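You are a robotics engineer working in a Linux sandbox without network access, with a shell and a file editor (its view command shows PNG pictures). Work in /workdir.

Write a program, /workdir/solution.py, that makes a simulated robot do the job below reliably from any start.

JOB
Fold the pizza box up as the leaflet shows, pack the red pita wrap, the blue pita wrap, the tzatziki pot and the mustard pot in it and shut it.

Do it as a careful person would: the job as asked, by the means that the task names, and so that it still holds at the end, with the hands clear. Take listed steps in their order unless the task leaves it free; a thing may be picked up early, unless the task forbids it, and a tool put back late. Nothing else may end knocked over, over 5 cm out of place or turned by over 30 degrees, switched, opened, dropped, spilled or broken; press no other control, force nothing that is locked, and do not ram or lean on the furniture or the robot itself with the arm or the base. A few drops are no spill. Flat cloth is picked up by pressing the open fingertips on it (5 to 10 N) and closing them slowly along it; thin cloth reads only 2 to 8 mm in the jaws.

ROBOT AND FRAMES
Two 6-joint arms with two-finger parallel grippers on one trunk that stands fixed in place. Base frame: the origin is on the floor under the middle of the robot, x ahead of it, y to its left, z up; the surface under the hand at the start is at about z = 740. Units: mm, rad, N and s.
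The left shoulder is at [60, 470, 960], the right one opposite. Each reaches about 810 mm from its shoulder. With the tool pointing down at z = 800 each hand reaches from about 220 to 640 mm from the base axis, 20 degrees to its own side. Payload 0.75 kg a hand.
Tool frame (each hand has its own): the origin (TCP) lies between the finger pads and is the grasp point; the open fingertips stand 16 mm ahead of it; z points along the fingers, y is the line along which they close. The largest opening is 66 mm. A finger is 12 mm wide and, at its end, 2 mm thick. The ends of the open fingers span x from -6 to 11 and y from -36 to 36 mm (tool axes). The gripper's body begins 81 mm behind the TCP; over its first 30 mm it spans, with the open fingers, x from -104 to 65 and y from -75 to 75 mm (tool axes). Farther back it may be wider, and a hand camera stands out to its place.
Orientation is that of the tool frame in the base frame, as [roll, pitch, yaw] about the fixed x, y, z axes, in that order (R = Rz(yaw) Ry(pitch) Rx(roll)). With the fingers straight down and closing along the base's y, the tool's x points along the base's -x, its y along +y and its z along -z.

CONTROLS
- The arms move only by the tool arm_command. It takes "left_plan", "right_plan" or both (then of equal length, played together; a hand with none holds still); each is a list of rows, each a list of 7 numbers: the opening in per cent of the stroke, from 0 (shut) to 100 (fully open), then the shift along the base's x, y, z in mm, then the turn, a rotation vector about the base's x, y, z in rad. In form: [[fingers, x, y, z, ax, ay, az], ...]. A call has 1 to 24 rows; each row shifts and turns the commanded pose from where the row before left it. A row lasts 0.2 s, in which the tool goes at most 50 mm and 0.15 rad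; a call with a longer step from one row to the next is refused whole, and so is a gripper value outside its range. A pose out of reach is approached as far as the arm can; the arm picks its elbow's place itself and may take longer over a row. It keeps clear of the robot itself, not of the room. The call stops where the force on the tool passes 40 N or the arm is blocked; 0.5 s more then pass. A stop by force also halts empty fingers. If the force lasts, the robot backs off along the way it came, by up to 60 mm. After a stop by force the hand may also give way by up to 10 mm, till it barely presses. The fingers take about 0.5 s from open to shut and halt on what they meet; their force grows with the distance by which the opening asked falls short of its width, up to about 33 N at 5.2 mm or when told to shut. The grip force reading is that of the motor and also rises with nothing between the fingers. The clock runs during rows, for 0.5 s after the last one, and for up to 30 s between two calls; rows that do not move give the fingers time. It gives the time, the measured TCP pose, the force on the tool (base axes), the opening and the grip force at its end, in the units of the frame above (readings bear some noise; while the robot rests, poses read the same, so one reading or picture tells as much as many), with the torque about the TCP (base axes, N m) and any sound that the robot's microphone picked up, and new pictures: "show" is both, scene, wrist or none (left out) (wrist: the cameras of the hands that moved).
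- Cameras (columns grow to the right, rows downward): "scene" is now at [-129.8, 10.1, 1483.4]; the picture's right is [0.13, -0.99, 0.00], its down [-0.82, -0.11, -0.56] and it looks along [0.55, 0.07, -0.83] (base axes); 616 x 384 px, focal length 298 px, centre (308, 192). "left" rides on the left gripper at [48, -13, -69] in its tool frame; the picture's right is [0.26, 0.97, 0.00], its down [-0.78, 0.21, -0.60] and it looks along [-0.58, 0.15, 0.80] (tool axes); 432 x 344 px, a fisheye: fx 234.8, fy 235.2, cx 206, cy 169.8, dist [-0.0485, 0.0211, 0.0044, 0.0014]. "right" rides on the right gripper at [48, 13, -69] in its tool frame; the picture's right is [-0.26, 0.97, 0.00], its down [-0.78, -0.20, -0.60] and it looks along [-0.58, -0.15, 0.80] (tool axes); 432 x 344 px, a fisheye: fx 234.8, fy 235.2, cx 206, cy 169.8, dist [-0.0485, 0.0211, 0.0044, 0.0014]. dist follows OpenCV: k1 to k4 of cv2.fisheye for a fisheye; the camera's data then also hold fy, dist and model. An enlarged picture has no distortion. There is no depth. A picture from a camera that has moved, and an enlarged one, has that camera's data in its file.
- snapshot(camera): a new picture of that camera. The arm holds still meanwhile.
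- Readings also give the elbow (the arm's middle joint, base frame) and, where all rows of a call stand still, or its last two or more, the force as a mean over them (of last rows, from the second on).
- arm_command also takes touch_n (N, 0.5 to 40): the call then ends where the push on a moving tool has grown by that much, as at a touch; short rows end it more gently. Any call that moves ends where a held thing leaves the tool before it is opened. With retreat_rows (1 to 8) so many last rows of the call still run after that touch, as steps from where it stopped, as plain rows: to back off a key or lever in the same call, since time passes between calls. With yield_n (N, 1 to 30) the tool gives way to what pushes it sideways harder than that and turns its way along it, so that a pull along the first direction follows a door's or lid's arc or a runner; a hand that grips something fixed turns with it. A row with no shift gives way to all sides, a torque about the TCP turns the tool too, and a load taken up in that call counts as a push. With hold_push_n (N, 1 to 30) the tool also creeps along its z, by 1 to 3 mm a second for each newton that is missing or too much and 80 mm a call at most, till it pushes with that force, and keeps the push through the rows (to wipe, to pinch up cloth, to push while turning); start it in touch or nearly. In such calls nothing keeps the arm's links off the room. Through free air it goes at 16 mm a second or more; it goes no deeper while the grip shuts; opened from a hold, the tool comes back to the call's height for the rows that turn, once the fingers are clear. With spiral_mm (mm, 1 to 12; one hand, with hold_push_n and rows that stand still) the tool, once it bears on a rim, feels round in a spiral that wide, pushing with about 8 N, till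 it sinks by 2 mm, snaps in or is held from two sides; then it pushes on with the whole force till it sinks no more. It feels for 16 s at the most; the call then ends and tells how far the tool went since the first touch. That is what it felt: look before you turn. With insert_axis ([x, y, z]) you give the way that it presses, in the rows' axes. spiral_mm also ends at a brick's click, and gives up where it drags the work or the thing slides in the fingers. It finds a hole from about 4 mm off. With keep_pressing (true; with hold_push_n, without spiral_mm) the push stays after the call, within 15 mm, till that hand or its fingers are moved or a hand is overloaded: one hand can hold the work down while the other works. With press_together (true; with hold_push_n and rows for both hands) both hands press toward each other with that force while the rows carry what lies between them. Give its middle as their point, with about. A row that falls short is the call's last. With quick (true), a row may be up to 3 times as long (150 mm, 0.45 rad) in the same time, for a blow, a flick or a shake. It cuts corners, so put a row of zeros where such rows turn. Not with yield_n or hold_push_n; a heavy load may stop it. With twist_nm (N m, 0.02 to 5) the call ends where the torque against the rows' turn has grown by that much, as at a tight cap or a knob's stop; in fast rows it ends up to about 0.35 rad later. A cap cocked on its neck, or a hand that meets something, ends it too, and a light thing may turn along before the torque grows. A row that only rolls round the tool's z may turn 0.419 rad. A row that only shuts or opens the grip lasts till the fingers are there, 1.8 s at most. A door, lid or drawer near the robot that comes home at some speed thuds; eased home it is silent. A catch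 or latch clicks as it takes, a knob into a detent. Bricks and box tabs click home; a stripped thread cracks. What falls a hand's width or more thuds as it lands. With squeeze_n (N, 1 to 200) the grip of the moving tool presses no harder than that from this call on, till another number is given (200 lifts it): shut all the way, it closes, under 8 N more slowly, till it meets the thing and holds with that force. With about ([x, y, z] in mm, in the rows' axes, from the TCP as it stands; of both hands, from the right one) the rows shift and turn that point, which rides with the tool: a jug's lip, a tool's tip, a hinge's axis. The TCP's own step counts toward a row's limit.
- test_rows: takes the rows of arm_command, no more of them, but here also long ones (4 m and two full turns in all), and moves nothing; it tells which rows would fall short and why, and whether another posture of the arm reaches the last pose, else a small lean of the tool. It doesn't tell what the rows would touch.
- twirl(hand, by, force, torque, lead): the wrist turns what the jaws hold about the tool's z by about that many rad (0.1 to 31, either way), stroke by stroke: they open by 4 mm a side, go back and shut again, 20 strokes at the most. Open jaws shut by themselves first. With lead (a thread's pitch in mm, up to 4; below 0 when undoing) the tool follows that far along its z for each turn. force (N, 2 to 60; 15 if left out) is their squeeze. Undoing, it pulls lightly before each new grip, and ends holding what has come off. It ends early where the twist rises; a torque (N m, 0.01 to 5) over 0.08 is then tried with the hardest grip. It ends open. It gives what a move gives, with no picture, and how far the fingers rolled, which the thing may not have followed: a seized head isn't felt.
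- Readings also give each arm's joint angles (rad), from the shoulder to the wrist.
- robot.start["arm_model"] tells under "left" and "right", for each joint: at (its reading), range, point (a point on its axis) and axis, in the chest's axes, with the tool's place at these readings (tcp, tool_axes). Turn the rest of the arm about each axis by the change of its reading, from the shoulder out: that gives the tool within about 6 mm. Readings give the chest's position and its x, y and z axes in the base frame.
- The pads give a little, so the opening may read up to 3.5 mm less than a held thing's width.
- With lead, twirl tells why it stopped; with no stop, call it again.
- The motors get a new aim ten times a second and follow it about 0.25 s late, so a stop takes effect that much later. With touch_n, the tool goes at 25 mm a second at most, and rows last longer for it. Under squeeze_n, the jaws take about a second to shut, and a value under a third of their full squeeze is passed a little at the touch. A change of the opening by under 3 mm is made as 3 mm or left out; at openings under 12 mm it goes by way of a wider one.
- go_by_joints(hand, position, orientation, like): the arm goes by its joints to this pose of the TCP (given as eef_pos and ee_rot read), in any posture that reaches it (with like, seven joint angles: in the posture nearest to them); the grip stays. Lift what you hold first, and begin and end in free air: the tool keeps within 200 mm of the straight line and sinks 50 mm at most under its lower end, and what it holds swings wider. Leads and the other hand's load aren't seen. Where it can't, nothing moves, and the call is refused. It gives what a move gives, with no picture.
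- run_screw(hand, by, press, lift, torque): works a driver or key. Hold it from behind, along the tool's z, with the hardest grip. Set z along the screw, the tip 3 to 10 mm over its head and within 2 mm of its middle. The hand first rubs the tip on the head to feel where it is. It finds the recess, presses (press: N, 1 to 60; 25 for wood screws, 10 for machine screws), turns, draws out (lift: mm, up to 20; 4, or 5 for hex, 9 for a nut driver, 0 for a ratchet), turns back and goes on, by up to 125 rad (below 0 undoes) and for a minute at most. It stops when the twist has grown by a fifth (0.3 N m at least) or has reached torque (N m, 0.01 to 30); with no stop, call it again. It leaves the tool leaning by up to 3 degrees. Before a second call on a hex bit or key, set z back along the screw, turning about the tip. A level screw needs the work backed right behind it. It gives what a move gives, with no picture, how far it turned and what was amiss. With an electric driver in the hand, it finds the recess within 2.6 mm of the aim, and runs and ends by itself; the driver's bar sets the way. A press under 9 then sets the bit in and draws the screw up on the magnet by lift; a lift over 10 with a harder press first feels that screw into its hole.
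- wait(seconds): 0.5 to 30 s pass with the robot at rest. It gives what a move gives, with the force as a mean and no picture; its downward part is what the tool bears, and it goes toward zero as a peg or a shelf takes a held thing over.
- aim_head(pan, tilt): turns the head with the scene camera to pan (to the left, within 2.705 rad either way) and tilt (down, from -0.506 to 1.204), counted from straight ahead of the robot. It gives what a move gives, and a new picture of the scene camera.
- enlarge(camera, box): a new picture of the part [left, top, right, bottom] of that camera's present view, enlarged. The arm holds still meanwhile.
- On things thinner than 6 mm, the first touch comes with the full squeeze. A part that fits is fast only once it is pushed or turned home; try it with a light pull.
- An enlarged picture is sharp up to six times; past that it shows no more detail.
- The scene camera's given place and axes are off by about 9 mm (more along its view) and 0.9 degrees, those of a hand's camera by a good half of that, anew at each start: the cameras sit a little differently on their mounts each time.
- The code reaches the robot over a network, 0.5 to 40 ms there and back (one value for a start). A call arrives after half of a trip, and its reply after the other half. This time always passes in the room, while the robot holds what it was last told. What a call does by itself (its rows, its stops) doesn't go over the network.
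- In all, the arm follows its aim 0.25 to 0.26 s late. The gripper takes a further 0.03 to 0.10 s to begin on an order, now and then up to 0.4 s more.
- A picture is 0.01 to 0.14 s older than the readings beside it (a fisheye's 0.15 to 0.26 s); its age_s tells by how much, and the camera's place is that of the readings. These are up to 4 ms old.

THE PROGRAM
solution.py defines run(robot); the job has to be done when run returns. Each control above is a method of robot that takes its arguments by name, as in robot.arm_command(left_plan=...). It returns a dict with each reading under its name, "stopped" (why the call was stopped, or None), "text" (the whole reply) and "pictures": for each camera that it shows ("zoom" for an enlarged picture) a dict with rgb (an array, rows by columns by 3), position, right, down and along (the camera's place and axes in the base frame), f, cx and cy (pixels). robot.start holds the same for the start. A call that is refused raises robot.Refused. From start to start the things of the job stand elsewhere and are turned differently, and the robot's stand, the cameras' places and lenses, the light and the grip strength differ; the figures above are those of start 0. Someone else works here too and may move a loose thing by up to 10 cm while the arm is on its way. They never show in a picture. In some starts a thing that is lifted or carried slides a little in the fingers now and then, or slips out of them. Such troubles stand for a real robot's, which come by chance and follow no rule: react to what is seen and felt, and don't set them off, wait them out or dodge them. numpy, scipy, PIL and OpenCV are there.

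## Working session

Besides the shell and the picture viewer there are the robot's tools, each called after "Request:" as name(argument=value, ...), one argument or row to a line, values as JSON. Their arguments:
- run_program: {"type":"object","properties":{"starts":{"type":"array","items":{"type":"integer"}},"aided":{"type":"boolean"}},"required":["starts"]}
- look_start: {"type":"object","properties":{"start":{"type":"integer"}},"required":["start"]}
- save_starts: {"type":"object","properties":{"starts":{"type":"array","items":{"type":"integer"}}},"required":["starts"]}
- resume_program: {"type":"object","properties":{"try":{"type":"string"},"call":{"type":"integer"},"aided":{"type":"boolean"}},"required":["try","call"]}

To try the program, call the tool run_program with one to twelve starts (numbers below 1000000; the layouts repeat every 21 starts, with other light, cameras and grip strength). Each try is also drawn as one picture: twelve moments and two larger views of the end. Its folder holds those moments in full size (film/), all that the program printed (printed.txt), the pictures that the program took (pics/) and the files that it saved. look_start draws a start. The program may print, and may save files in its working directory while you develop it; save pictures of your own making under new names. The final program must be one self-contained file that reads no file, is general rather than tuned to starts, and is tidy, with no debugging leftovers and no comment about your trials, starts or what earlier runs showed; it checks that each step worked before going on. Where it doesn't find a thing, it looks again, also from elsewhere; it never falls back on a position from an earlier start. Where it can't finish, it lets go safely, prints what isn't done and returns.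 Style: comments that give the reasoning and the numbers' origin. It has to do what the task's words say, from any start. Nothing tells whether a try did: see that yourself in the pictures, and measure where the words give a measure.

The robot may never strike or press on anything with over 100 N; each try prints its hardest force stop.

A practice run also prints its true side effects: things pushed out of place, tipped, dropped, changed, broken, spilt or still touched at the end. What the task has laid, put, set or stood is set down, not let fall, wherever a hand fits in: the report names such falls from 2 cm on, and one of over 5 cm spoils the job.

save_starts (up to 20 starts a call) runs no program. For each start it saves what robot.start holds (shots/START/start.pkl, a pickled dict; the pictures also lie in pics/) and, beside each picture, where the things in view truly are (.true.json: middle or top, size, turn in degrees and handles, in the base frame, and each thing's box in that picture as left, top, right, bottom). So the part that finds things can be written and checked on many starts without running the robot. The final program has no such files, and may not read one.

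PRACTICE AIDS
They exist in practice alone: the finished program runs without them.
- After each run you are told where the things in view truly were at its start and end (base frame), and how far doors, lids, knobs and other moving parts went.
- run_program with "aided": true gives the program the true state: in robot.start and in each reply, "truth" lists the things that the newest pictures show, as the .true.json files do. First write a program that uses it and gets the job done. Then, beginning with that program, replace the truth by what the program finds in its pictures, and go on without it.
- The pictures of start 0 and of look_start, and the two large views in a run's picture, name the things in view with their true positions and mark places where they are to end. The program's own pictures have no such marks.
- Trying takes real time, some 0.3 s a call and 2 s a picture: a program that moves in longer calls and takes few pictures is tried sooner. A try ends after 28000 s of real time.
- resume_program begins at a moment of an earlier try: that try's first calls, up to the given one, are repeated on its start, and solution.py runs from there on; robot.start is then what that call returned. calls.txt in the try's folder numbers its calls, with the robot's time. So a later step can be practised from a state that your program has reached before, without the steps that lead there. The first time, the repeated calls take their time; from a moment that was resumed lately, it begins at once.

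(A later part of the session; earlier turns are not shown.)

```bash
cd /workdir; cat src/e_bench.py src/h_run.py src/z_debug.py
```

```text
# ------------------------------------------------------------------------------ touching the box

def finger_points(finger, gap):
    """Points along the edges of one finger (1 or -1, its side along the tool's y) or of the shut
    pair (0), in tool axes. A finger is a wedge that widens from its tip."""
    back = np.arange(0, 60, 1.5)
    thick = 2 + 0.39 * back
    ys = (finger * gap / 2 + 0 * thick, finger * (gap / 2 + thick)) if finger else (-thick, thick)
    return np.vstack([np.c_[2 + a * (5 + 0.3 * back), y, 16 - back] for a in (-1, 0, 1) for y in ys])


def against(name, angles, spot, R, finger=0, gap=0, sink=0):
    """Where in the box frame the TCP is when a finger touches a panel's outer face, its tip over
    a spot of the flat blank, and the way that it then pushes. With sink, the spot is on the
    free edge and the finger bears on that edge, its tip so much lower."""
    panel_R, panel_t = placed(name, angles)
    points, normal = finger_points(finger, gap) @ R.T, panel_R[:, 2]
    target = panel_R @ vec(*spot, 0) + panel_t
    p = target - R @ (TIP + EY * finger * gap / 2)
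    if sink:
        p = p + R[:, 2] * min(sink, (p + points)[:, 2].min() - 3) / -R[2, 2]
        level, offsets = unit(normal * (1, 1, 0)), points + p - target
        p = p - level * (offsets[np.abs(offsets[:, 2]) < 2] @ level).max()
    flat, corners = (points + p - panel_t) @ panel_R, PANELS[name].corners
    over = ((flat[:, :2] > corners.min(0) - 0.1) & (flat[:, :2] < corners.max(0) + 0.1)).all(1)
    depth = flat[over, 2].max() if over.any() else 0
    return p - normal * (max(depth, 0) if sink else depth), normal


def on_card(R):
    """Height of the shut fingertips' middle when their lowest corner stands on flat card."""
    return CARD + 5 * abs(R[2, 0]) + 2 * abs(R[2, 1])


class Bench:
    """What all steps share: poses in the box's frame, holding and dragging it, trying again."""

    def __init__(self, robot):
        self.state = {'x': 400.0, 'y': 100.0, 'yaw': 0.0}   # about the table's middle, till it is seen
        self.arms = Arms(robot, self.state)
        self.watch = Watch(self.arms)
        self.held_at = None     # where the right hand pins the box to the table

    def aim(self, p, R, gap=0, push=NO_PUSH, point=TIP):
        """The aim that puts a point of the tool at p. All is given in the box frame."""
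        box_R, origin = box_frame(self.state)
        return Aim(origin + box_R @ (vec(p) - R @ point), box_R @ R, gap, box_R @ push)

    def on(self, name, angles, spot, R, force=0, finger=0, gap=0, sink=0, off=0):
        """The aim that has a finger push on a panel (see against), or stay off it by some mm."""
        p, normal = against(name, angles, spot, R, finger, gap, sink)
        return self.aim(p - normal * off, R, gap, normal * force, point=np.zeros(3))

    def where(self, hand, point=TIP):
        """Where a point of the tool is in the box frame."""
        (p, R), (box_R, origin) = self.arms.pose(hand), box_frame(self.state)
        return (p + R @ point - origin) @ box_R

    def reach(self, height=130, **goals):
        """Bring hands down to goals on the box, each given as a function. A loose box may be moved
        while they are on their way, so it is looked at again before they come down."""
        first = {hand: goal() for hand, goal in goals.items()}
        self.arms.cross(first, height)
        if self.held_at is None:
            self.watch.look()
            if any(norm(goal().p - first[hand].p) > 15 for hand, goal in goals.items()):
                raise Setback('the box was moved')
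        self.arms.descend({hand: goal() for hand, goal in goals.items()})

    def hold(self, spot, flipped=False):
        """Pin the box down with the right fingertips, leaning out of the left hand's way."""
        if self.held_at == spot:
            return
        self.let_go()
        R = leaning((0.3, 0.95), 32) @ turn(UP, 180) if flipped else leaning((0.3, 0.95), 35)
        self.reach(right=lambda: self.aim((*spot, 12), R))
        # 24 N is as hard as it can press without the joints' friction tripping the 40 N stop.
        self.arms.go('right', *(self.aim((*spot, on_card(R)), R, 0, -UP * force) for force in (0, 24, 24)), step=6)
        self.held_at = spot
        self.watch.look()

    def let_go(self):
        if self.held_at not in (None, 'left'):
            self.held_at = None
            self.arms.lift('right', 30)

    def off_place(self, place):
        """How far the floor or the lid is from where it would be with the box at (x, y), square."""
        R, origin = box_frame(self.state)
        return max(norm(origin + R @ spot - vec(*place, TABLE) - spot) for spot in (100 * EY, -300 * EY))

    def drag(self, place):
        """Slide the box to (x, y) and square it, a fingertip on its floor and one on its lid.
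        The pads grip the card only a little better than the card grips the table."""
        spots = {'left': [(0, 30), (0, -20)], 'right': [(30, -250), (0, -320), (70, -220)]}

        def at(hand, share, dz, force=0, touch=None):
            spot, R = touch or touches[hand]
            x, y, yaw = (1 - share) * values(self.state, ('x', 'y', 'yaw')) + share * vec(*place, 0)
            p = vec(x, y, TABLE + on_card(R) + dz) + turn(UP, yaw) @ (*spot, 0)
            return Aim(p - R @ TIP, R, 0, -UP * force)

        def ease(hand, touch):
            aims = [at(hand, share, dz, 0, touch) for share in (0, 1) for dz in (0, 120)]
            return min(0.12, *(min(slack(hand, a.p, a.R), surroundings(a.p, a.R)[0] / 100) for a in aims))

        def both(steps, step):
            self.arms.move({hand: [at(hand, *s) for s in steps] for hand in SIDE}, step)

        touches = {hand: max(((spot, leaning((ahead, -0.8 * SIDE[hand]), tilt)) for tilt in (20, 10, 30)
                              for ahead in (0.6, 0) for spot in spots[hand]), key=lambda touch: ease(hand, touch))
                   for hand in SIDE}
        self.reach(left=lambda: at('left', 0, 10), right=lambda: at('right', 0, 10))
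        both([(0, -2), (0, -2, 7), (0, -2, 7)], 4)
        both([(share, -2, 7) for share in (0.2, 0.4, 0.6, 0.8, 1, 1)], 6)
        note(self.arms, 'drag lag', *[self.arms.lag(h) for h in SIDE])  #D
        both([(1, 0), (1, 30)], 12)
        self.state.update(x=place[0], y=place[1], yaw=0.0)
        self.arms.park(*SIDE)
        self.watch.look()

    def withdraw(self, *hands):
        """Stop pushing, draw the fingers back along themselves and park."""
        if 'right' in hands:
            self.held_at = None
        for hand in hands:
            aim = self.arms.aim[hand]
            if aim.p[2] < TABLE + 120 or aim.push.any():
                self.arms.go(hand, Aim(push=NO_PUSH), Aim(aim.p - aim.R[:, 2] * 70), step=10, squeeze_n=200)
        self.arms.park(*hands)

    def recover(self):
        self.withdraw(*SIDE)

    def insist(self, what, step, *arguments, tries=4):
        """Do a step, which checks its own result, again till it has worked."""
        for attempt in range(tries):
            try:
                if attempt:
                    self.recover()
                note(self.arms, '==', what)  #D
                return step(*arguments)
            except Setback as setback:
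                print(f'{what}: {setback}')
                note(self.arms, 'SETBACK', what, str(setback)[:200])  #D
        raise Stuck(what)


def run(robot):
    job = Folder(robot)
    try:
        job.arms.park(*SIDE, height=240)
        job.watch.aim_head(0.08, 0.95)
        job.insist('look the blank over', job.watch.survey)
        job.insist('make room', job.clear_way, [TRAY_PLACE, LID_PLACE])
        for side in ('near', 'far'):
            job.insist(f'lift the {side} side', job.pry_side, side)
        for side in ('near', 'far'):
            job.insist(f'fold the {side} side', job.fold_side, side)
        for end in ('front', 'back'):
            for side in ('near', 'far'):
                job.insist(f'fold the {side} {end} ear', job.fold_ear, side, end)
        job.insist('lift the front wall', job.pry_front)
        job.insist('raise the front wall', job.raise_front)
        job.insist('roll the front wall over', job.roll_front)
        job.insist('latch the tabs', job.latch)
        job.insist('fold the back wall', job.tip_up)
        for name in ('near wing', 'far wing', 'lid flap'):
            job.insist(f'lift the {name}', job.raise_edge, name)
        for name in ('near wing', 'far wing', 'lid flap'):
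            job.insist(f'fold the {name}', job.fold_rim, name)
        job.insist('lower the tray', job.lower_tray)
        for name in THINGS:
            job.insist(f'pack the {name}', job.pack, name)
        job.insist('shut the lid', job.shut)
    except Stuck as stuck:
        print('not done:', stuck)
    finally:  #D
        dump()  #D


import pickle as _pickle
np.set_printoptions(precision=1, suppress=True, linewidth=200)
_LOG, _TRUTH = [], {}
def _short(n): return ''.join(w[0] for w in n.split()[:-1]).upper() + n.split()[-1]
def _out(*a):
    with open('out.txt', 'a') as f: f.write(' '.join(f'{x:.1f}' if isinstance(x, float) else str(x) for x in a) + '\n')
def record(arms, control, arguments, reply):
    slim = {k: v for k, v in reply.items() if k != 'text'}
    _LOG.append(dict(name=control, kw=arguments, r=slim, t=arms.reply['time_s'], aim={h: tuple(a) for h, a in arms.aim.items()}, state=dict(arms.state)))
    for x in reply.get('truth') or []:
        n = x['name'].replace('pizza box ', '').replace('left', 'far').replace('right', 'near').replace('lid wing', 'wing')
        _TRUTH[n] = dict(x, i=len(_LOG))
    if reply.get('heard'): note(arms, 'HEARD', reply['heard'])
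    if reply.get('stopped'): note(arms, 'STOP', reply['stopped'][:150])
def note(arms, *a, quiet=False):
    if not (quiet and len(a) == 1): _out(f"#{len(_LOG)} {arms.reply['time_s']:.0f}s", *a)
def report(watch, share, creases):
    s = watch.state; b = _TRUTH.get('pizza box'); fresh = {n: x for n, x in _TRUTH.items() if x['i'] == len(_LOG)}
    e = vec(s['x'] - b['centre'][0], s['y'] - b['centre'][1], s['yaw'] - b['yaw'] % 360 + 180) if 'pizza box' in fresh and b['tilt'] < 5 else ''
    t = lambda n: f"/{fresh[n]['now']:.0f}" if n in fresh else ''
    note(watch.arms, ' look' + '!' * bool(creases), vec(s['x'], s['y'], s['yaw']), f'q={share:.2f}', e,
         *[f"{_short(n)}={s.get(n, 0):.0f}{t(n)}" for n in CREASES + ['tipped'] if n in creases or (n in fresh and abs(fresh[n]['now'] - s.get(n, 0) - s.get('tipped', 0) * (n == 'back wall')) > 9)])
def dump(): _pickle.dump(_LOG, open('log.pkl', 'wb'))
def truth_of(name, place):
    t = _TRUTH.get(name)
    if not t or place is None: return ''
    return f"err {place[:2] - t['centre'][:2]} {(place[2] - t['yaw']) % 180 - 90 if 'wrap' in name else 0:.0f} z={t['centre'][2]} tilt={t['tilt']}"
def angles(arms, tag=''):
    note(arms, ' ', tag, *[f"{_short(n)}={x['now']:.0f}" for n, x in _TRUTH.items() if x['i'] == len(_LOG) and abs(x.get('now', 0)) > 4])
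def peek(job, name):
    if not job.arms.robot.start.get('truth'): return ''
    job.watch.box_picture()
    return ' '.join(f"{_short(n)}={x['now']:.0f}" for n, x in _TRUTH.items() if x['i'] == len(_LOG) and 'now' in x and (n == name or (not name and abs(x['now']) > 4)))
def wrist_check(job, hand):
    s, (q,) = fit([job.watch.from_hand(hand)], job.state, {'x': 4, 'y': 4, 'yaw': 0.5}, (25, 16, 10, 6, 4))
    return f"wrist={values(s, ('x', 'y', 'yaw')) - values(job.state, ('x', 'y', 'yaw'))} q={q:.1f}"
```

```bash
cd /workdir; cat src/g_fold.py
```

```text
# ------------------------------------------------------------------------------ folding
#
# A crease that was held for 7 s springs back to 0.6 of the angle it was bent to, so each panel
# is bent far past upright. A fresh crease takes up to 8 N at the panel's edge, which would
# move the box, so the other hand holds it.

SETTING_TIME = 7
# Where the box's floor lies while its tray is folded and while its lid is: there both arms
# reach all that they must with their wrists off the platform and off the leaflet.
TRAY_PLACE, LID_PLACE = (410, 145), (415, 85)
# For each panel that is pried off the table: the hand, a point of the crease, the panel's
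# width there, how far inside the crease the inner finger stands, and the outer finger.
PRIES = {'near side': ('left', (-101.5, 0), 49.7, 10, 1),
         'far side': ('left', (101.5, 45), 49.7, 8, 1),
         'inner wall': ('left', (0, 162.4), 48.6, 13, 1),
         'near wing': ('right', (-97, -290), 39.7, 12, -1),
         'far wing': ('right', (97, -290), 39.7, 12, -1),
         'lid flap': ('right', (0, -358.6), 41.9, 12, -1)}
SIGN = {'near': -1, 'far': 1, 'front': 1, 'back': -1}
SQUEEZE1 = 14  #D


class Folder(Carrier):
    """The leaflet's steps."""

    def angle(self, name):
        return self.state.get(name, 0)

    def expect(self, angles, spread=8):
        self.state.update(angles)
        self.watch.loose.update(dict.fromkeys(angles, spread))

    def read(self, *names, low=-60, high=130):
        """Measure creases in a new picture."""
        self.watch.look({name: np.arange(low, high, 3.0) for name in names})
        self.watch.loose.update(dict.fromkeys(names, 6))

    def confirm(self, name, least):
        if self.angle(name) < least:
            raise Setback(f'the {name} stands at only {self.angle(name):.0f} degrees')

    def settle_at(self, place):
        """Have the box lie at the place, with nothing in the way."""
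        self.watch.look()
        for _ in range(4):
            if self.off_place(place) < 14:
                return
            self.withdraw(*SIDE)
            self.clear_way([place, LID_PLACE])
            self.drag(place)
        raise Setback('the box does not slide into place')

    def pry(self, name):
        """Lift a panel that lies flat, too thin to get a finger under. One fingertip stands on the
        card inside the crease and the other on the table against the panel's edge. The jaws
        squeeze, too lightly to buckle it, and roll up about the inner tip, so that the edge
        rides on the outer pad; the crease gives way between them."""
        hand, crease, width, inside, outer = PRIES[name]
        arms, out, crease, span = self.arms, PANELS[name].out, vec(*crease, 0), width + inside

        def at(roll, z, shift, press=0, pull=0, gap=span, asked=None):
            c, s = np.cos(rad(roll)), np.sin(rad(roll))
            return self.aim(crease + out * (shift - inside) + UP * z, axes(out * s - UP * c, outer * (out * c + UP * s)),
                            gap if asked is None else asked, -UP * press - out * pull, TIP - EY * outer * gap / 2)

        def tip(finger):
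            return self.where(hand, TIP + EY * finger * outer * arms.gap(hand) / 2) - crease

        # Feel the table with the outer tip, 7 mm off the edge, then the card with the inner one.
        self.reach(**{hand: lambda: at(-6, 11.4, 7)})
        log = f'pry {name} {wrist_check(self, hand)}'  #D
        arms.go(hand, at(-6, 5.8, 7), at(-6, 5.8, 7, 14), step=3)
        table = tip(1)[2]
        arms.go(hand, *(at(roll, 2.4, 7, 14) for roll in (-2.5, 0, 0)), step=3, swing=0.03)
        card = tip(-1)[2]
        level = deg(np.arcsin((table - card) / span)) - 0.1
        log += f' zo={table:.1f} zi={card:.1f} out={tip(1) @ out - width:.1f}'  #D
        # Slide the outer tip along the table up to the edge.
        arms.go(hand, at(level - 2, card + 2, 7, 4), at(level - 2, card + 2, -2, 4, 2), step=2, swing=0.03)
        for pull in (4, 6, 8):
            log += f' {tip(1) @ out - width:.1f}/{tip(1)[2] - table:.1f}'  #D
            if tip(1) @ out - width > -0.5:
                arms.go(hand, at(level - 2, card + 2, -2, 4, pull), step=2)
        shift = tip(1) @ out - width
        arms.go(hand, at(level - 2, card + 2, shift, 12, 3), at(level, card, shift, 23, 6), swing=0.02)

        def pinch(roll, gap=span):
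            return at(roll, card, shift, 23, 6, gap, asked=span - 22)

        # The first, small bend loosens the crease; the second begins with the edge well up the pad.
        wide = min(STROKE, span + 6)
        for again, squeeze, bend, rows, least_gap in ((False, SQUEEZE1, 22, 9, span - 10), (True, 8, 38, 16, span - 16)):
            if again:
                level += 1
                arms.go(hand, at(level, card, shift, 12, 0, wide), at(level, card, shift, 23, 0, wide), swing=0.06)
            arms.go(hand, *[pinch(level)] * 4, step=2, squeeze_n=squeeze)
            for _ in range(5):
                before = arms.gap(hand)
                arms.wait(0.5)
                if before - arms.gap(hand) < 0.3:
                    break
            log += f' | seat d={-tip(-1) @ out:.0f} g={arms.gap(hand)}'  #D
            for _ in range(0 if again else 4):
                # Both tips have to be down, or the outer one slips over the edge.
                outer_up, inner_up = tip(1)[2] - table, tip(-1)[2] - card
                log += f' {outer_up:.1f}/{inner_up:.1f}'  #D
                if outer_up < 0.15 and inner_up < 0.25:
                    break
                level -= np.clip(1.3 * deg((outer_up - inner_up) / span), -0.7, 0.7)
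                arms.go(hand, pinch(level), pinch(level))
            arms.go(hand, *(pinch(roll, span - again * roll / 6) for roll in np.linspace(level, bend, rows + 1)[1:]), swing=0.07)
            holds = arms.gap(hand) > least_gap
            log += f' [{bend}: g={arms.gap(hand)} d={-tip(-1) @ out:.0f}]'  #D
            if holds:
                arms.wait(3)
            # The inner tip stays where it is while the jaws open.
            arms.go(hand, *(at(bend, card, shift, 12, 0, gap) for gap in [*np.arange(arms.gap(hand) + 4, wide - 2, 5), wide]))
            if not holds:
                break
        note(arms, log)  #D
        arms.go(hand, *(at(roll, card + dz, 0, gap=STROKE) for roll, dz in ((bend, 0), (bend, 10), (0.6 * bend, 50))),
                squeeze_n=200)
        arms.park(hand)
        self.expect({name: 35 * holds, **({'wall top': 14 * holds} if name == 'inner wall' else {})})
        self.read(name, low=0, high=60)

    def raise_edge(self, name):
        for _ in range(3):
            if self.angle(name) < 18:
                self.pry(name)
        self.confirm(name, 18)

    def stroke(self, hand, name, spot, R, finger, sink, start, end, force, most, tolerance):
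        """Bend a pried panel over to the angle end with the inside of one finger on its free edge,
        pushing harder, up to most, till it is there. Hold it and let it back."""
        arms = self.arms

        def at(angle, force=0, inward=0):
            aim = self.on(name, {name: angle}, spot, R, force, finger, 60, sink)
            return aim._replace(push=aim.push - box_frame(self.state)[0] @ placed(name, {name: angle})[0] @ PANELS[name].out * inward)

        def outside():
            return at(start)._replace(p=at(start).p + box_frame(self.state)[0] @ PANELS[name].out * 10)

        self.reach(**{hand: outside})
        # While the panel is low, a push towards the crease keeps the finger against its edge.
        arms.go(hand, *(at(angle, np.interp(angle, (start, start + 20, 130, end), (1.5, 3.5, 5, force)),
                           np.interp(angle, (50, 70), (5, 0))) for angle in [*range(start, end, 6), end]), step=6)
        for _ in range(8):
            push = arms.aim[hand].push
            short = arms.lag(hand) @ unit(push)
            if short < tolerance or norm(push) >= most:
                break
            arms.go(hand, *[Aim(push=push + unit(push) * np.clip(1.2 * short, 2, 6))] * 2)
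        note(arms, f'stroke {name} short={short:.1f} F={norm(push):.0f} {peek(self, name)}')  #D
        arms.wait(SETTING_TIME)
        arms.go(hand, *(at(angle) for angle in range(end, 80, -12)), step=8)
        arms.lift(hand, 60)
        arms.park(hand)

    def side_tool(self, side):
        return tool((-1, 0), (0, -1), 15 if side == 'far' else 0)

    def pry_side(self, side):
        self.settle_at(TRAY_PLACE)
        self.raise_edge(side + ' side')

    def fold_side(self, side):
        name, sign = side + ' side', SIGN[side]
        self.pry_side(side)
        self.hold((0, -90))
        self.stroke('left', name, (sign * 151.2, 50), self.side_tool(side), -sign, 15, 22, 163, 14, 30, 0.7)
        # Bent that far, the wall sets its ears on the flat card and so turns them outwards.
        self.expect({name: 95, side + ' front ear': -40, side + ' back ear': -40})
        self.read(name, low=0)
        self.confirm(name, 78)

    def fold_ear(self, side, end):
        """Turn an ear in with one finger, while the other finger backs the side wall."""
        arms, wall, name, sx, sy = self.arms, side + ' side', f'{side} {end} ear', SIGN[side], SIGN[end]
        # The hand leans more for the far back ear, which it would not reach otherwise.
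        lean = ((0.9, -0.4), 30) if name == 'far back ear' else ((1, 0), 8)
        bend, gap = (138 if end == 'front' else 152), 56

        def at(angle, wall_angle, force=0):
            angles = {wall: wall_angle, name: angle}
            wall_R, wall_t = placed(wall, angles)
            for heading in rad(np.arange(60, -70, -1)):
                R = tool(sy * vec(sx * np.sin(heading), sy * np.cos(heading)), *lean)
                p, _ = against(name, angles, (sx * 127, sy * 144), R, sy, gap)
                other = (p + finger_points(-sy, gap) @ R.T - wall_t) @ wall_R
                if other[sx * other[:, 0] < 151.2, 2].min() < CARD:
                    break
            return self.on(name, angles, (sx * 127, sy * 144), R, force, sy, gap)

        self.settle_at(TRAY_PLACE)
        self.hold((0, -90) if end == 'front' else (0, -290))
        self.reach(left=lambda: at(-62, 104))
        # The wall is drawn out to 84 degrees: past 93, the ear's corner catches on the floor.
        arms.go('left', *(at(angle, np.interp(angle, (-62, -20), (104, 84)), 1.5) for angle in range(-54, 31, 12)), step=6)
        arms.go('left', *(at(angle, 84, 1.5) for angle in [*range(40, bend, 10), bend]), step=6)
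        note(arms, f'ear {name} lag={arms.lag("left")} {peek(self, name)}')  #D
        arms.wait(SETTING_TIME)
        arms.go('left', *(at(angle, np.interp(angle, (60, 110), (96, 86))) for angle in range(bend, 60, -12)), step=8)
        arms.lift('left', 60)
        self.withdraw(*(('left',) if end == 'front' else SIDE))
        self.expect({name: 82, wall: 88})
        self.read(name)
        self.confirm(name, 62)

    def pry_front(self):
        self.let_go()
        self.arms.park('right')
        self.settle_at(TRAY_PLACE)
        self.raise_edge('inner wall')

    def straighten_side(self, side):
        """Nudge a side wall upright, so that its ear stands behind the rising front wall."""
        name, sign = side + ' side', SIGN[side]

        def at(angle, force=0):
            return self.on(name, {name: angle}, (sign * 151.2, 60), self.side_tool(side), force, -sign, 60, 15)

        self.reach(left=lambda: at(68))
        self.arms.go('left', at(80), *[at(95, 3)] * 3, step=4)
        self.arms.go('left', at(80), step=4)
        self.arms.lift('left', 60)
        self.expect({name: 90})

    def raise_front(self):
        """Take the pried inner wall between the jaws and pull the front wall up by it."""
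        arms = self.arms

        def scoop(y, z):
            return self.aim((0, y, z), axes(vec(0, -1, -1), vec(0, 1, -1)), 26, point=TIP + 13 * EY)

        def grip(wall, curl, gap):
            # The lower pad stays on the card while the jaws are open.
            R, t = placed('inner wall', {'front wall': wall, 'wall top': 0.4 * curl, 'inner wall': 0.6 * curl})
            point = TIP + EY * max(gap - CARD, 0) / 2
            return self.aim(R @ vec(0, 196, CARD / 2) + t, axes(-R[:, 1], -R[:, 2]), gap, point=point)

        self.settle_at(TRAY_PLACE)
        self.hold((0, -30), flipped=True)
        for side in ('near', 'far'):
            self.straighten_side(side)
        self.reach(left=lambda: scoop(222, 4))
        arms.go('left', scoop(199, 3.5), step=4)
        arms.go('left', scoop(199, 10), scoop(196, 18), grip(0, 45, 26), step=4)
        arms.go('left', *(grip(0, 45, gap) for gap in (20, 14, 8, 0, 0, 0)), step=4)
        note(arms, f'front grip {arms.gap("left")} {peek(self, "inner wall")}')  #D
        arms.go('left', *(grip(wall, np.interp(wall, (0, 60, 94), (45, 20, 10)), 0) for wall in range(4, 95, 6)),
                step=6, swing=0.06)
        note(arms, f'front raised {arms.gap("left")} {arms.lag("left")} {peek(self, "front wall")}')  #D
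        arms.wait(SETTING_TIME)
        arms.go('left', *(grip(wall, 10, 0) for wall in range(88, 55, -6)), *[Aim(gap=20)] * 3, step=6, swing=0.06)
        self.withdraw('left')
        self.expect({'front wall': 49, 'wall top': 10, 'inner wall': 20})
        self.read('front wall', low=0)
        self.confirm('front wall', 35)

    def roll_front(self):
        """Roll the inner wall over the ears with the outer finger, then pinch it home: the inner
        finger stays outside the front wall and so takes the force."""
        arms = self.arms

        def at(wall, curl, gap=None, force=0, tilt=0, off=0):
            angles, R = {'front wall': wall, 'wall top': curl / 2, 'inner wall': curl / 2}, tool((0, 1), (0, -1), tilt)
            if gap is None:
                gap = 110 - (against('inner wall', angles, (0, 198), R, -1)[0] + R @ TIP)[1]
            return self.on('inner wall', angles, (0, 198), R, force, -1, gap, off=off)

        def astride(gap, z, asked=None):
            return self.aim((0, 109 - gap / 2, z), tool((0, 1)), gap if asked is None else asked)

        self.hold((0, -30), flipped=True)
        self.reach(left=lambda: at(53, 10, 50, 0, 20, 12))
        arms.go('left', *(at(53 + 37 * k, 10 + 25 * k, 50, 3 * k, 20) for k in np.linspace(0, 1, 9)), step=5)
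        arms.go('left', *(at(90, curl, 50, 6, np.interp(curl, (35, 90), (20, 0))) for curl in range(42, 106, 7)), step=5)
        arms.go('left', *(at(90, curl, None, 3 if curl > 130 else 6) for curl in (112, 120, 128, 136, 143, 150)), step=5)
        note(arms, f'rolled {arms.lag("left")} {peek(self, "")}')  #D
        arms.go('left', astride(34, 18), astride(39, 11), astride(39, 6.5), step=4)
        # The box has to be free to follow the jaws.
        self.let_go()
        arms.go('left', *[astride(39, 6.5, 0)] * 8)
        note(arms, f'pinch {arms.gap("left")} {peek(self, "")}')  #D
        arms.wait(2)
        arms.go('left', *[Aim(gap=26)] * 3)
        arms.lift('left', 70)
        arms.park(*SIDE)
        self.state['y'] -= 14
        self.expect({name: 90 for name in CREASES if name.endswith(('side', 'front ear', 'top', 'front wall', 'inner wall'))}, 2)
        self.watch.look()

    def latch(self):
        """Press the rolled wall down till its two tabs click into the floor."""
        def at(z, force=0):
            return self.aim((0, 102.5, z), tool((1, 0)), 0, -UP * force)

        self.reach(left=lambda: at(62))
        for force in (0, 18, 26):
            if self.arms.clicks < 2:
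                self.arms.go('left', at(53, force), at(53, force), step=3)
                note(self.arms, f'press {force} {self.where("left")}')  #D
        self.arms.lift('left', 40)
        self.arms.park('left')
        if self.arms.clicks < 2:
            raise Setback('the tabs have not both clicked')

    def on_front(self, tipped, force=0, off=0):
        """The left fingertips on the outside of the front wall of the tipped tray."""
        R, t = placed('floor', {'tipped': tipped})
        return self.aim(R @ vec(0, 109.6 + off, 34) + t, tool((0, 1), (0, -1), 45), 0, -R[:, 1] * force)

    def tip_up(self):
        """Fold the back wall up by tipping the tray onto it. The lid stays flat on the table, where
        its wings and flap can be pried, and the left hand pins the box by the tray's top."""
        arms = self.arms
        self.settle_at(LID_PLACE)
        self.hold((0, -146), flipped=True)
        self.reach(left=lambda: self.on_front(0, off=10))
        arms.go('left', self.on_front(0), *[self.on_front(0, 8)] * 2, step=4)
        arms.go('left', *(self.on_front(angle, 8) for angle in range(5, 91, 5)), step=10)
        arms.go('left', self.on_front(90, 24))
        self.state['tipped'] = 90
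        self.let_go()
        self.withdraw('right')
        self.held_at = 'left'
        self.read('tipped', low=0, high=100)
        self.confirm('tipped', 75)
        self.state['tipped'] = 90

    def fold_rim(self, name):
        """Fold one of the lid's wings or its flap."""
        self.raise_edge(name)
        if name == 'lid flap':
            self.stroke('right', name, (0, -400.5), tool((0, 1)), -1, 10, 30, 170, 8, 14, 1)
        else:
            sign = SIGN[name.split()[0]]
            self.stroke('right', name, (sign * 136.7, -240), tool((1, 0), (0, 1), 25), sign, 10, 30, 158, 7, 14, 1)
        self.expect({name: 92})
        self.read(name, low=0)
        self.confirm(name, 78)

    def lower_tray(self):
        """Let the tray down again, with the lid pinned so that it cannot fall."""
        R = leaning((0.3, 0.95), 35)
        self.reach(right=lambda: self.aim((0, -230, 12), R))
        self.arms.go('right', *(self.aim((0, -230, on_card(R)), R, 0, -UP * force) for force in (0, 15)), step=6)
        self.arms.go('left', *(self.on_front(angle, 3) for angle in range(90, -1, -5)), self.on_front(0, off=15), step=8)
        note(self.arms, f'lowered {peek(self, "")}')  #D
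        self.arms.go('right', Aim(push=NO_PUSH), Aim(self.arms.aim['right'].p + UP * 70), step=5)
        self.held_at = None
        self.arms.park(*SIDE, height=190)
        self.state['tipped'] = 0
        self.expect({'back wall': 20, 'lid': 0}, 5)
        self.read('back wall', low=0, high=70)

    def shut(self):
        """Swing the lid over with the right fingertips under its end, the left hand holding the tray."""
        arms, R, start = self.arms, leaning((0.3, 0.95), 45), self.angle('back wall') + self.angle('lid')

        def on_wall(gap, rise=0):
            return self.aim((0, 103.2, 44 + rise), tool((0, 1)), gap, point=np.zeros(3))

        def on_lid(swing, force=0, off=0):
            angles = {'back wall': min(swing, 90), 'lid': max(swing - 90, 0)}
            return self.on('lid', angles, (0, np.interp(swing, (60, 100), (-348, -338))), R, force, off=off)

        def behind_lid():
            aim = on_lid(start, off=12)
            return aim._replace(p=aim.p - box_frame(self.state)[0] @ EY * 40)

        self.reach(left=lambda: on_wall(30, 30))
        arms.go('left', on_wall(30), step=6)
        arms.go('left', *[on_wall(0)] * 6, squeeze_n=20)
        note(arms, f'wall grip {arms.gap("left")}')  #D
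        self.watch.look()
        self.held_at = 'left'
        self.reach(190, right=behind_lid)
        arms.go('right', on_lid(start, off=12), step=8)
        arms.go('right', *(on_lid(swing, 1) for swing in np.linspace(start, 120, 22)[1:]), step=10)
        note(arms, f'lid 120 {peek(self, "")}')  #D
        # The left hand has to make way for the flap.
        arms.go('left', *[on_wall(30)] * 3, on_wall(30, 40), step=10, squeeze_n=200)
        arms.park('left')
        self.held_at = None
        for a, b in ((120, 145), (145, 162), (162, 172), (172, 180)):
            arms.go('right', *(on_lid(swing, 2) for swing in np.linspace(a, b, 6)[1:]), step=5)
            note(arms, f'lid {b} {arms.lag("right")} {peek(self, "")}')  #D
        arms.go('right', *[on_lid(180, 6)] * 3, *[on_lid(180, 12)] * 3)
        note(arms, f'lid pressed {self.where("right")} {peek(self, "")}')  #D
        arms.wait(SETTING_TIME)
        arms.go('right', on_lid(180), on_lid(170), on_lid(160), step=3)
        arms.lift('right', 100)
        arms.park('right', height=210)
        self.expect({'back wall': 90, 'lid': 90, 'near wing': 90, 'far wing': 90, 'lid flap': 90}, 2)
        arms.wait(10)
        self.read('lid', low=30, high=96)
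        angles(arms, 'END')  #D
        self.confirm('lid', 84)
```

```bash
cd /workdir; cat src/b_vision.py src/b_wares.py
```

```text
# ------------------------------------------------------------------------------ seeing
#
# All that is estimated lives in one dictionary, the state: the box's x, y and yaw, the angle
# of each crease, the error of each camera's mount and the offset of each joint's reading.

MOUNT = {camera: [(camera, 'mount', i) for i in range(6)] for camera in ('scene', *SIDE)}
OFFSET = {hand: [(hand, 'joint', i) for i in range(6)] for hand in SIDE}
CARD_COLOUR = vec(0.77, 0.64, 0.49)     # of the card, with the white table as 1


def values(state, keys):
    return vec([state.get(key, 0.0) for key in keys])


def sample(image, uv):
    return map_coordinates(image, [uv[..., 1], uv[..., 0]], order=1, mode='nearest')


class Picture:
    """A picture with its camera's model."""

    def __init__(self, camera, data, reply=None):
        self.camera, self.data = camera, data
        self.position = vec(data['position'])
        self.axes = vec(data['right'], data['down'], data['along']).T
        self.size = vec(data['rgb'].shape[1::-1])
        if camera in SIDE:
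            p, R = read_pose(reply, camera)
            self.joints = inverse(camera, p, R)
            self.position, self.axes = R.T @ (self.position - p), R.T @ self.axes

    def pose(self, state):
        """Place and axes of the camera, corrected by the state."""
        p, R = self.position, self.axes
        if self.camera in SIDE:
            tcp, hand = forward(self.camera, self.joints + values(state, OFFSET[self.camera]))
            p, R = tcp + hand @ p, hand @ R
        error = values(state, MOUNT[self.camera])
        return p + R @ error[:3], R @ rot(error[3:])

    def project(self, points, pose):
        c, d = self.data, (points - pose[0]) @ pose[1]
        if c.get('model') == 'fisheye':
            r = np.hypot(d[..., 0], d[..., 1]) + 1e-9
            angle = np.minimum(np.arctan2(r, d[..., 2]), 1.7)
            scale = angle * np.polyval([*c['dist'][::-1], 1], angle ** 2) / r
        else:
            scale = 1 / d[..., 2]
        return d[..., :2] * scale[..., None] * (c['f'], c.get('fy', c['f'])) + (c['cx'], c['cy'])

    def shows(self, uv, margin=4):
        return ((uv > margin) & (uv < self.size - 1 - margin)).all(-1)

    def colours_at(self, points, state):
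        uv = self.project(points, self.pose(state))
        u, v = uv[self.shows(uv)].astype(int).T
        return self.data['rgb'][v, u].astype(float)

    def balance(self, white):
        """Work out what the fits go by, given this camera's colour of the table."""
        self.rgb = cv2.GaussianBlur(self.data['rgb'] / white, (0, 0), 0.7).astype(np.float32)
        r, g, b = np.moveaxis(self.rgb, 2, 0)
        light = self.rgb.mean(2)
        # Red less blue blurs linearly, so it places edges; its share of the light is the same
        # in the shade, so it tells card from table.
        self.brown = (r - b) / (CARD_COLOUR[0] - CARD_COLOUR[2])
        share = (r - b) / (r + b + 0.03)
        self.card = np.clip((share - 0.11) / 0.08, 0, 1)
        # The robot is black: nothing can be said of what lies behind it.
        black = (light < 0.13) | ((light < 0.27) & (share < 0.15))
        black = cv2.morphologyEx(black.astype(np.uint8), cv2.MORPH_OPEN, np.ones((4, 4)))
        self.hidden = cv2.dilate(black, np.ones((7, 7))).astype(np.float32)
        # The flutes make a cut edge look dashed, also in front of other card.
        log = np.log(light + 0.05)
        self.dashes = cv2.GaussianBlur(np.abs(log - cv2.medianBlur(log, 5)), (0, 0), 1)
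        return self


def panel_frames(state, names=PANELS):
    R0, t0 = box_frame(state)
    return {name: (R0 @ R, R0 @ t + t0) for name in names for R, t in [placed(name, state)]}


def faces(state, eye):
    """For each panel, the rim of the face that is turned to the eye: flat, and in the base frame."""
    found = {}
    for name, (R, t) in panel_frames(state).items():
        flat = RIMS[name][0] + UP * CARD * ((eye - t) @ R[:, 2] > CARD / 2)
        found[name] = flat, flat @ R.T + t, R
    return found


def filled(polygons, size):
    mask = np.zeros((int(size[1]), int(size[0])), np.uint8)
    for polygon in polygons:
        cv2.fillPoly(mask, [np.round(np.clip(polygon, -2000, 3000) * 16).astype(np.int32)], 1, shift=4)
    return mask


def silhouette(picture, state):
    pose = picture.pose(state)
    return filled([picture.project(face[1], pose) for face in faces(state, pose[0]).values()], picture.size)


def match_edges(picture, state, reach):
    """Look across the box's expected outline, up to reach pixels, for the edge of the card.
    Gives (panel, flat points, pixels found, their normals) per panel, and the number sought."""
    pose = picture.pose(state)
    mask = silhouette(picture, state).astype(np.float32)
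    steps = np.arange(-reach - 2, reach + 2.1, 0.5)
    matches, sought = [], 0
    for name, (flat, points, R) in faces(state, pose[0]).items():
        uv = picture.project(points, pose)
        along = picture.project(points + RIMS[name][1] @ R.T, pose) - uv
        normal = np.c_[along[:, 1], -along[:, 0]] / (norm(along, axis=1)[:, None] + 1e-9)
        normal *= np.sign((pose[0] - points[0]) @ R[:, 2])
        keep = RIMS[name][2] & picture.shows(uv) & (sample(picture.hidden, uv) == 0)
        keep &= (sample(mask, uv + 2.5 * normal) == 0) & (sample(mask, uv + 5 * normal) == 0)
        if not keep.any():
            continue
        flat, uv, normal = flat[keep], uv[keep], normal[keep]
        line = uv[:, None] + steps[:, None] * normal[:, None]
        brown = sample(picture.brown, line)
        drop = np.zeros_like(brown)
        drop[:, 3:-3] = brown[:, :-6] - brown[:, 6:]
        drop[(sample(picture.hidden, line) > 0) | (sample(picture.card, line + 3 * normal[:, None]) > 0.7)] = 0
        best = np.clip((drop * (1 - 0.4 * (steps / reach) ** 2)).argmax(1), 1, len(steps) - 2)
        a, b, c = (drop[np.arange(len(best)), best + k] for k in (-1, 0, 1))
        offset = steps[best] + 0.5 * np.clip(0.5 * (a - c) / (a - 2 * b + c - 1e-9), -1, 1)
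        good = (b > 0.15) & (a > 0) & (c > 0)
        matches.append((name, flat[good], (uv + offset[:, None] * normal)[good], normal[good]))
        sought += len(uv)
    return matches, sought


def misfit(picture, matches, state, frames):
    """How many pixels each matched point of the outline lies off the edge found for it."""
    if not matches:
        return np.zeros(0)
    points = np.vstack([flat @ frames[name][0].T + frames[name][1] for name, flat, _, _ in matches])
    found, normal = (np.vstack([match[k] for match in matches]) for k in (2, 3))
    return ((picture.project(points, picture.pose(state)) - found) * normal).sum(1)


def fit(pictures, state, spread, reaches):
    """Adjust the entries of the state that spread names, each within about that much, till the
    box's outline lies on its edges in the pictures. The search narrows through reaches.
    Gives the new state and, per picture, the share of the outline in view that fits."""
    keys, sigma = list(spread), vec(list(spread.values()))
    start, x = values(state, keys), np.zeros(len(spread))

    def at(x):
        return {**state, **dict(zip(keys, start + sigma * x))}

    def misfits(x):
        trial = at(x)
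        frames = panel_frames(trial)
        return [misfit(picture, matches, trial, frames) for picture, (matches, _) in zip(pictures, matched)]

    for reach in reaches:
        matched = [match_edges(picture, at(x), reach) for picture in pictures]
        r = np.concatenate(misfits(x))
        J = np.stack([np.concatenate(misfits(x + 1e-3 * e)) - r for e in np.eye(len(x))], 1) / 1e-3
        noise, step = max(0.5, reach / 5), np.zeros(len(x))
        for _ in range(6):
            # Cauchy weights drop false matches; about six neighbours share one error.
            weight = 1 / (noise ** 2 + (r + J @ step) ** 2) / 6
            step = -np.linalg.solve(J.T @ (J * weight[:, None]) + np.eye(len(x)), J.T @ (weight * r) + x)
        x += step
    return at(x), [(np.abs(r) < 1.5).sum() / max(sought, 20) for r, (_, sought) in zip(misfits(x), matched)]


def crease_angle(picture, state, name, candidates):
    """Of the candidate angles for a crease, the one that best explains the picture."""
    evidence = (2 * picture.card - 1) * (1 - picture.hidden)
    dashes = np.minimum(picture.dashes, 0.12) * (1 - picture.hidden)
    pose, panel = picture.pose(state), PANELS.get(name)

    def score(angle):
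        trial = {**state, name: angle}
        total = (evidence * silhouette(picture, trial)).sum()
        if panel:
            R, t = panel_frames(trial, [name])[name]
            cut = RIMS[name][0][(RIMS[name][0] - panel.hinge) @ panel.out > 8] + UP * CARD / 2
            total += DASH_WEIGHT * sample(dashes, picture.project(cut @ R.T + t, pose)).sum()
        return total

    return float(max(candidates, key=score))


DASH_WEIGHT = 150

# The table's top as a map of MAP_STEP mm a cell, rows along x and columns along y.
MAP_CORNER, MAP_STEP, MAP_SIZE = vec(90, -660), 3.0, (460, 240)


def table_map(picture, image, state, height=0):
    y, x = np.meshgrid(*(np.arange(n) for n in MAP_SIZE))
    cells = np.dstack([MAP_CORNER + MAP_STEP * np.dstack([x, y]), np.full(x.shape, TABLE + height)])
    uv = picture.project(cells, picture.pose(state)).astype(np.float32)
    return cv2.remap(image, uv[..., 0], uv[..., 1], cv2.INTER_LINEAR)


def search_box(picture, state, yaws):
    """Find the box, folded as the state says, anywhere on the table: card within its outline
    and none in a band around it."""
    evidence = table_map(picture, (2 * picture.card - 1) * (1 - picture.hidden), state)
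    evidence = cv2.copyMakeBorder(evidence, *[160] * 4, cv2.BORDER_CONSTANT)
    eye, best = picture.pose(state)[0], (-np.inf,)
    for yaw in yaws:
        trial = {**state, 'yaw': yaw}
        shadows = [eye + (p - eye) * ((TABLE - eye[2]) / (p[:, 2:] - eye[2])) for _, p, _ in faces(trial, eye).values()]
        shape = filled([(p[:, 1::-1] - (state['y'], state['x'])) / MAP_STEP + 160 for p in shadows], (321, 321))
        template = 2.0 * shape - cv2.dilate(shape, np.ones((15, 15)))
        _, score, _, cell = cv2.minMaxLoc(cv2.matchTemplate(evidence, template.astype(np.float32), cv2.TM_CCORR))
        best = max(best, (score, *(MAP_CORNER + MAP_STEP * vec(cell[::-1])), yaw))
    return {**state, **dict(zip(('x', 'y', 'yaw'), best[1:]))}


def table_white(picture, state):
    """The colour of the white table, which fills most of its place in the picture."""
    grid = vec([(x, y, TABLE) for x in range(260, 640, 10) for y in range(-450, 560, 10)])
    colours = picture.colours_at(grid, state)
    blue = colours[:, 2]
    return np.median(colours[blue > np.percentile(blue, 65)], 0)


def hand_white(pictures, state):
    """A hand camera's colour of the table, from that of the card, which fills most of its view."""
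    R, origin = box_frame(state)
    grid = vec([(x, y, CARD) for x in range(-90, 91, 10) for y in range(-330, 170, 10)]) @ R.T + origin
    colours = np.vstack([picture.colours_at(grid, state) for picture in pictures])
    return np.median(colours[colours[:, 0] > np.percentile(colours[:, 0], 45)], 0) / CARD_COLOUR


def calibrate(scene, views, state):
    """Fit the mounts of all cameras and the offsets of all joints to pictures of the flat blank.
    The spreads are the errors that the robot's description gives."""
    spread = {'x': 20, 'y': 20, 'yaw': 2}
    spread.update(zip(MOUNT['scene'], [8] * 3 + [rad(0.8)] * 3))
    for hand in SIDE:
        spread.update(zip(MOUNT[hand], [4] * 3 + [rad(0.4)] * 3))
        spread.update(zip(OFFSET[hand], rad(vec(0.8, 0.8, 0.8, 2.5, 2, 2))))
    return fit(scene + views, state, spread, (45, 45, 35, 25, 16, 10, 6, 4, 3, 3))


# ------------------------------------------------------------------------------ wraps and pots

def hoops(sizes):
    """Points round a thing: for each (height, half width, half height), an ellipse about z."""
    a = np.linspace(0, 2 * np.pi, 24, endpoint=False)
    return np.vstack([np.c_[u * np.cos(a), v * np.sin(a), h + 0 * a] for h, u, v in sizes])


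# The coloured part of each kind of thing, about the middle of its underside. A wrap is
# 136 x 44 x 34 and lies along x, where 28 mm of bread stick out of its paper; a pot tapers
# from its lid, 55 across and 32 high.
WRAP = hoops([(-68, 8, 6), (-58, 18, 14), (25, 22, 17), (39, 22, 17)])[:, [2, 0, 1]] + UP * 17
WRAP = WRAP[(WRAP[:, 0] < 39) | (WRAP[:, 2] > 12)]      # the bread hides the rest of the paper's rim
POT = hoops([(0, 20, 20), (28, 27.5, 27.5), (32, 27.5, 27.5)])
BREAD = vec(54, 0, 25)

# Each thing's shape, and a test of its colour on how much red outweighs green and green blue.
Thing = namedtuple('Thing', 'shape colour')
THINGS = {
    'red pita wrap': Thing(WRAP, lambda rg, gb: (rg > 0.19) & (gb < 0.1)),
    'blue pita wrap': Thing(WRAP, lambda rg, gb: (rg + gb < -0.085) & (gb < -0.03)),
    'tzatziki pot': Thing(POT, lambda rg, gb: (rg < -0.08) & (gb > 0.03)),
    'mustard pot': Thing(POT, lambda rg, gb: (gb > 0.19) & (rg < 0.45 * gb))}


def put_at(points, place):
    """Points of a thing that stands on the table at place = (x, y, yaw), in the base frame."""
    return points @ turn(UP, place[2]).T + (place[0], place[1], TABLE)


def hues(picture):
    r, g, b = np.moveaxis(picture.rgb, 2, 0) + 0.02
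    return (r - g) / (r + g), (g - b) / (g + b)


def spot_thing(picture, state, name):
    """Rough (x, y) of the largest patch of a thing's colour on the table, or None."""
    coloured = THINGS[name].colour(*hues(picture)) & (picture.rgb.max(2) > 0.12)
    patch = (table_map(picture, coloured.astype(np.float32), state, 24) > 0.5) & (table_map(picture, np.ones(coloured.shape), state, 24) > 0)
    x, y = (MAP_CORNER + MAP_STEP * np.dstack(np.indices(patch.shape))).transpose(2, 0, 1)
    patch &= ON_TABLE(x, y)
    # The closing joins the squares of a wrap's paper.
    count, labels = cv2.connectedComponents(cv2.morphologyEx(patch.astype(np.uint8), cv2.MORPH_CLOSE, np.ones((5, 5))))
    areas = np.bincount(labels[patch], minlength=count + 1) * MAP_STEP ** 2
    if areas.max() < 400:
        return None
    largest = labels == areas.argmax()
    return vec(x[largest].mean(), y[largest].mean())


def ON_TABLE(x, y):
    return (x > 170) & (x < 790) & (y > -620) & (y < 690)


def fit_thing(picture, state, name, near):
    """Place of a thing that stands about at near: where its shape reaches as far in every
    direction of the picture as its colour does. Also gives the share of directions that fit."""
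    shape, pose = THINGS[name].shape, picture.pose(state)
    middle = vec(*near[:2], TABLE + 20)
    scale = norm(picture.project(middle + pose[1][:, 0], pose) - picture.project(middle, pose))    # pixels a mm
    rg, gb = hues(picture)
    coloured = (THINGS[name].colour(rg, gb) & (picture.rgb.max(2) > 0.1)).astype(np.uint8)
    coloured = cv2.morphologyEx(coloured, cv2.MORPH_OPEN, np.ones((3, 3)))
    _, labels = cv2.connectedComponents(cv2.dilate(coloured, np.ones((int(3 * scale) + 1,) * 2)))
    around = filled([picture.project(hoops([(0, 45, 45)]) + middle, pose)], picture.size)
    votes = np.bincount(labels[(around & coloured) > 0], minlength=1)
    if votes.max() < 200 * scale ** 2:
        return None, 0
    compass = hoops([(0, 1, 1)])[:, :2].T
    seen = (np.argwhere((labels == votes.argmax()) & (coloured > 0))[:, ::-1] @ compass).max(0)

    def errors(place):
        return ((picture.project(put_at(shape, place), pose) @ compass).max(0) - seen) / scale

    def cost(result):
        # Of the two ways round that a wrap may lie, the right one has brown bread at its end.
        bread = sample(rg + gb, picture.project(put_at(BREAD[None], result.x), pose))[0]
        return result.cost - 150 * np.clip(bread, 0, 0.3)

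    tries = [least_squares(errors, (*near[:2], yaw), loss='soft_l1', f_scale=2, diff_step=1e-3, max_nfev=30)
             for yaw in (range(15, 360, 45) if shape is WRAP else [15])]
    best = min(tries, key=cost)
    return best.x, (np.abs(best.fun) < 4).mean()


def to_cells(points):
    """Column and row in the table's map."""
    return ((points[:, :2] - MAP_CORNER) / MAP_STEP)[:, ::-1]


def distances(mask):
    """For each cell of a map, how many mm it lies inside the mask."""
    return cv2.distanceTransform(np.pad(mask.astype(np.uint8), 1), cv2.DIST_L2, 5)[1:-1, 1:-1] * MAP_STEP


def least(table, name, place):
    """The least value of a map under a thing."""
    return sample(table, to_cells(put_at(whole(name), place))).min()


def table_top(picture, state):
    """Map of the table: the hull of what is neither coloured nor dark."""
    bare = (np.abs(sum(hues(picture))) < 0.06) & (picture.rgb.mean(2) > 0.3)
    bare = cv2.morphologyEx(table_map(picture, bare.astype(np.uint8), state), cv2.MORPH_OPEN, np.ones((15, 15)))
    return filled([cv2.convexHull(cv2.findNonZero(bare))[:, 0]], MAP_SIZE)
```

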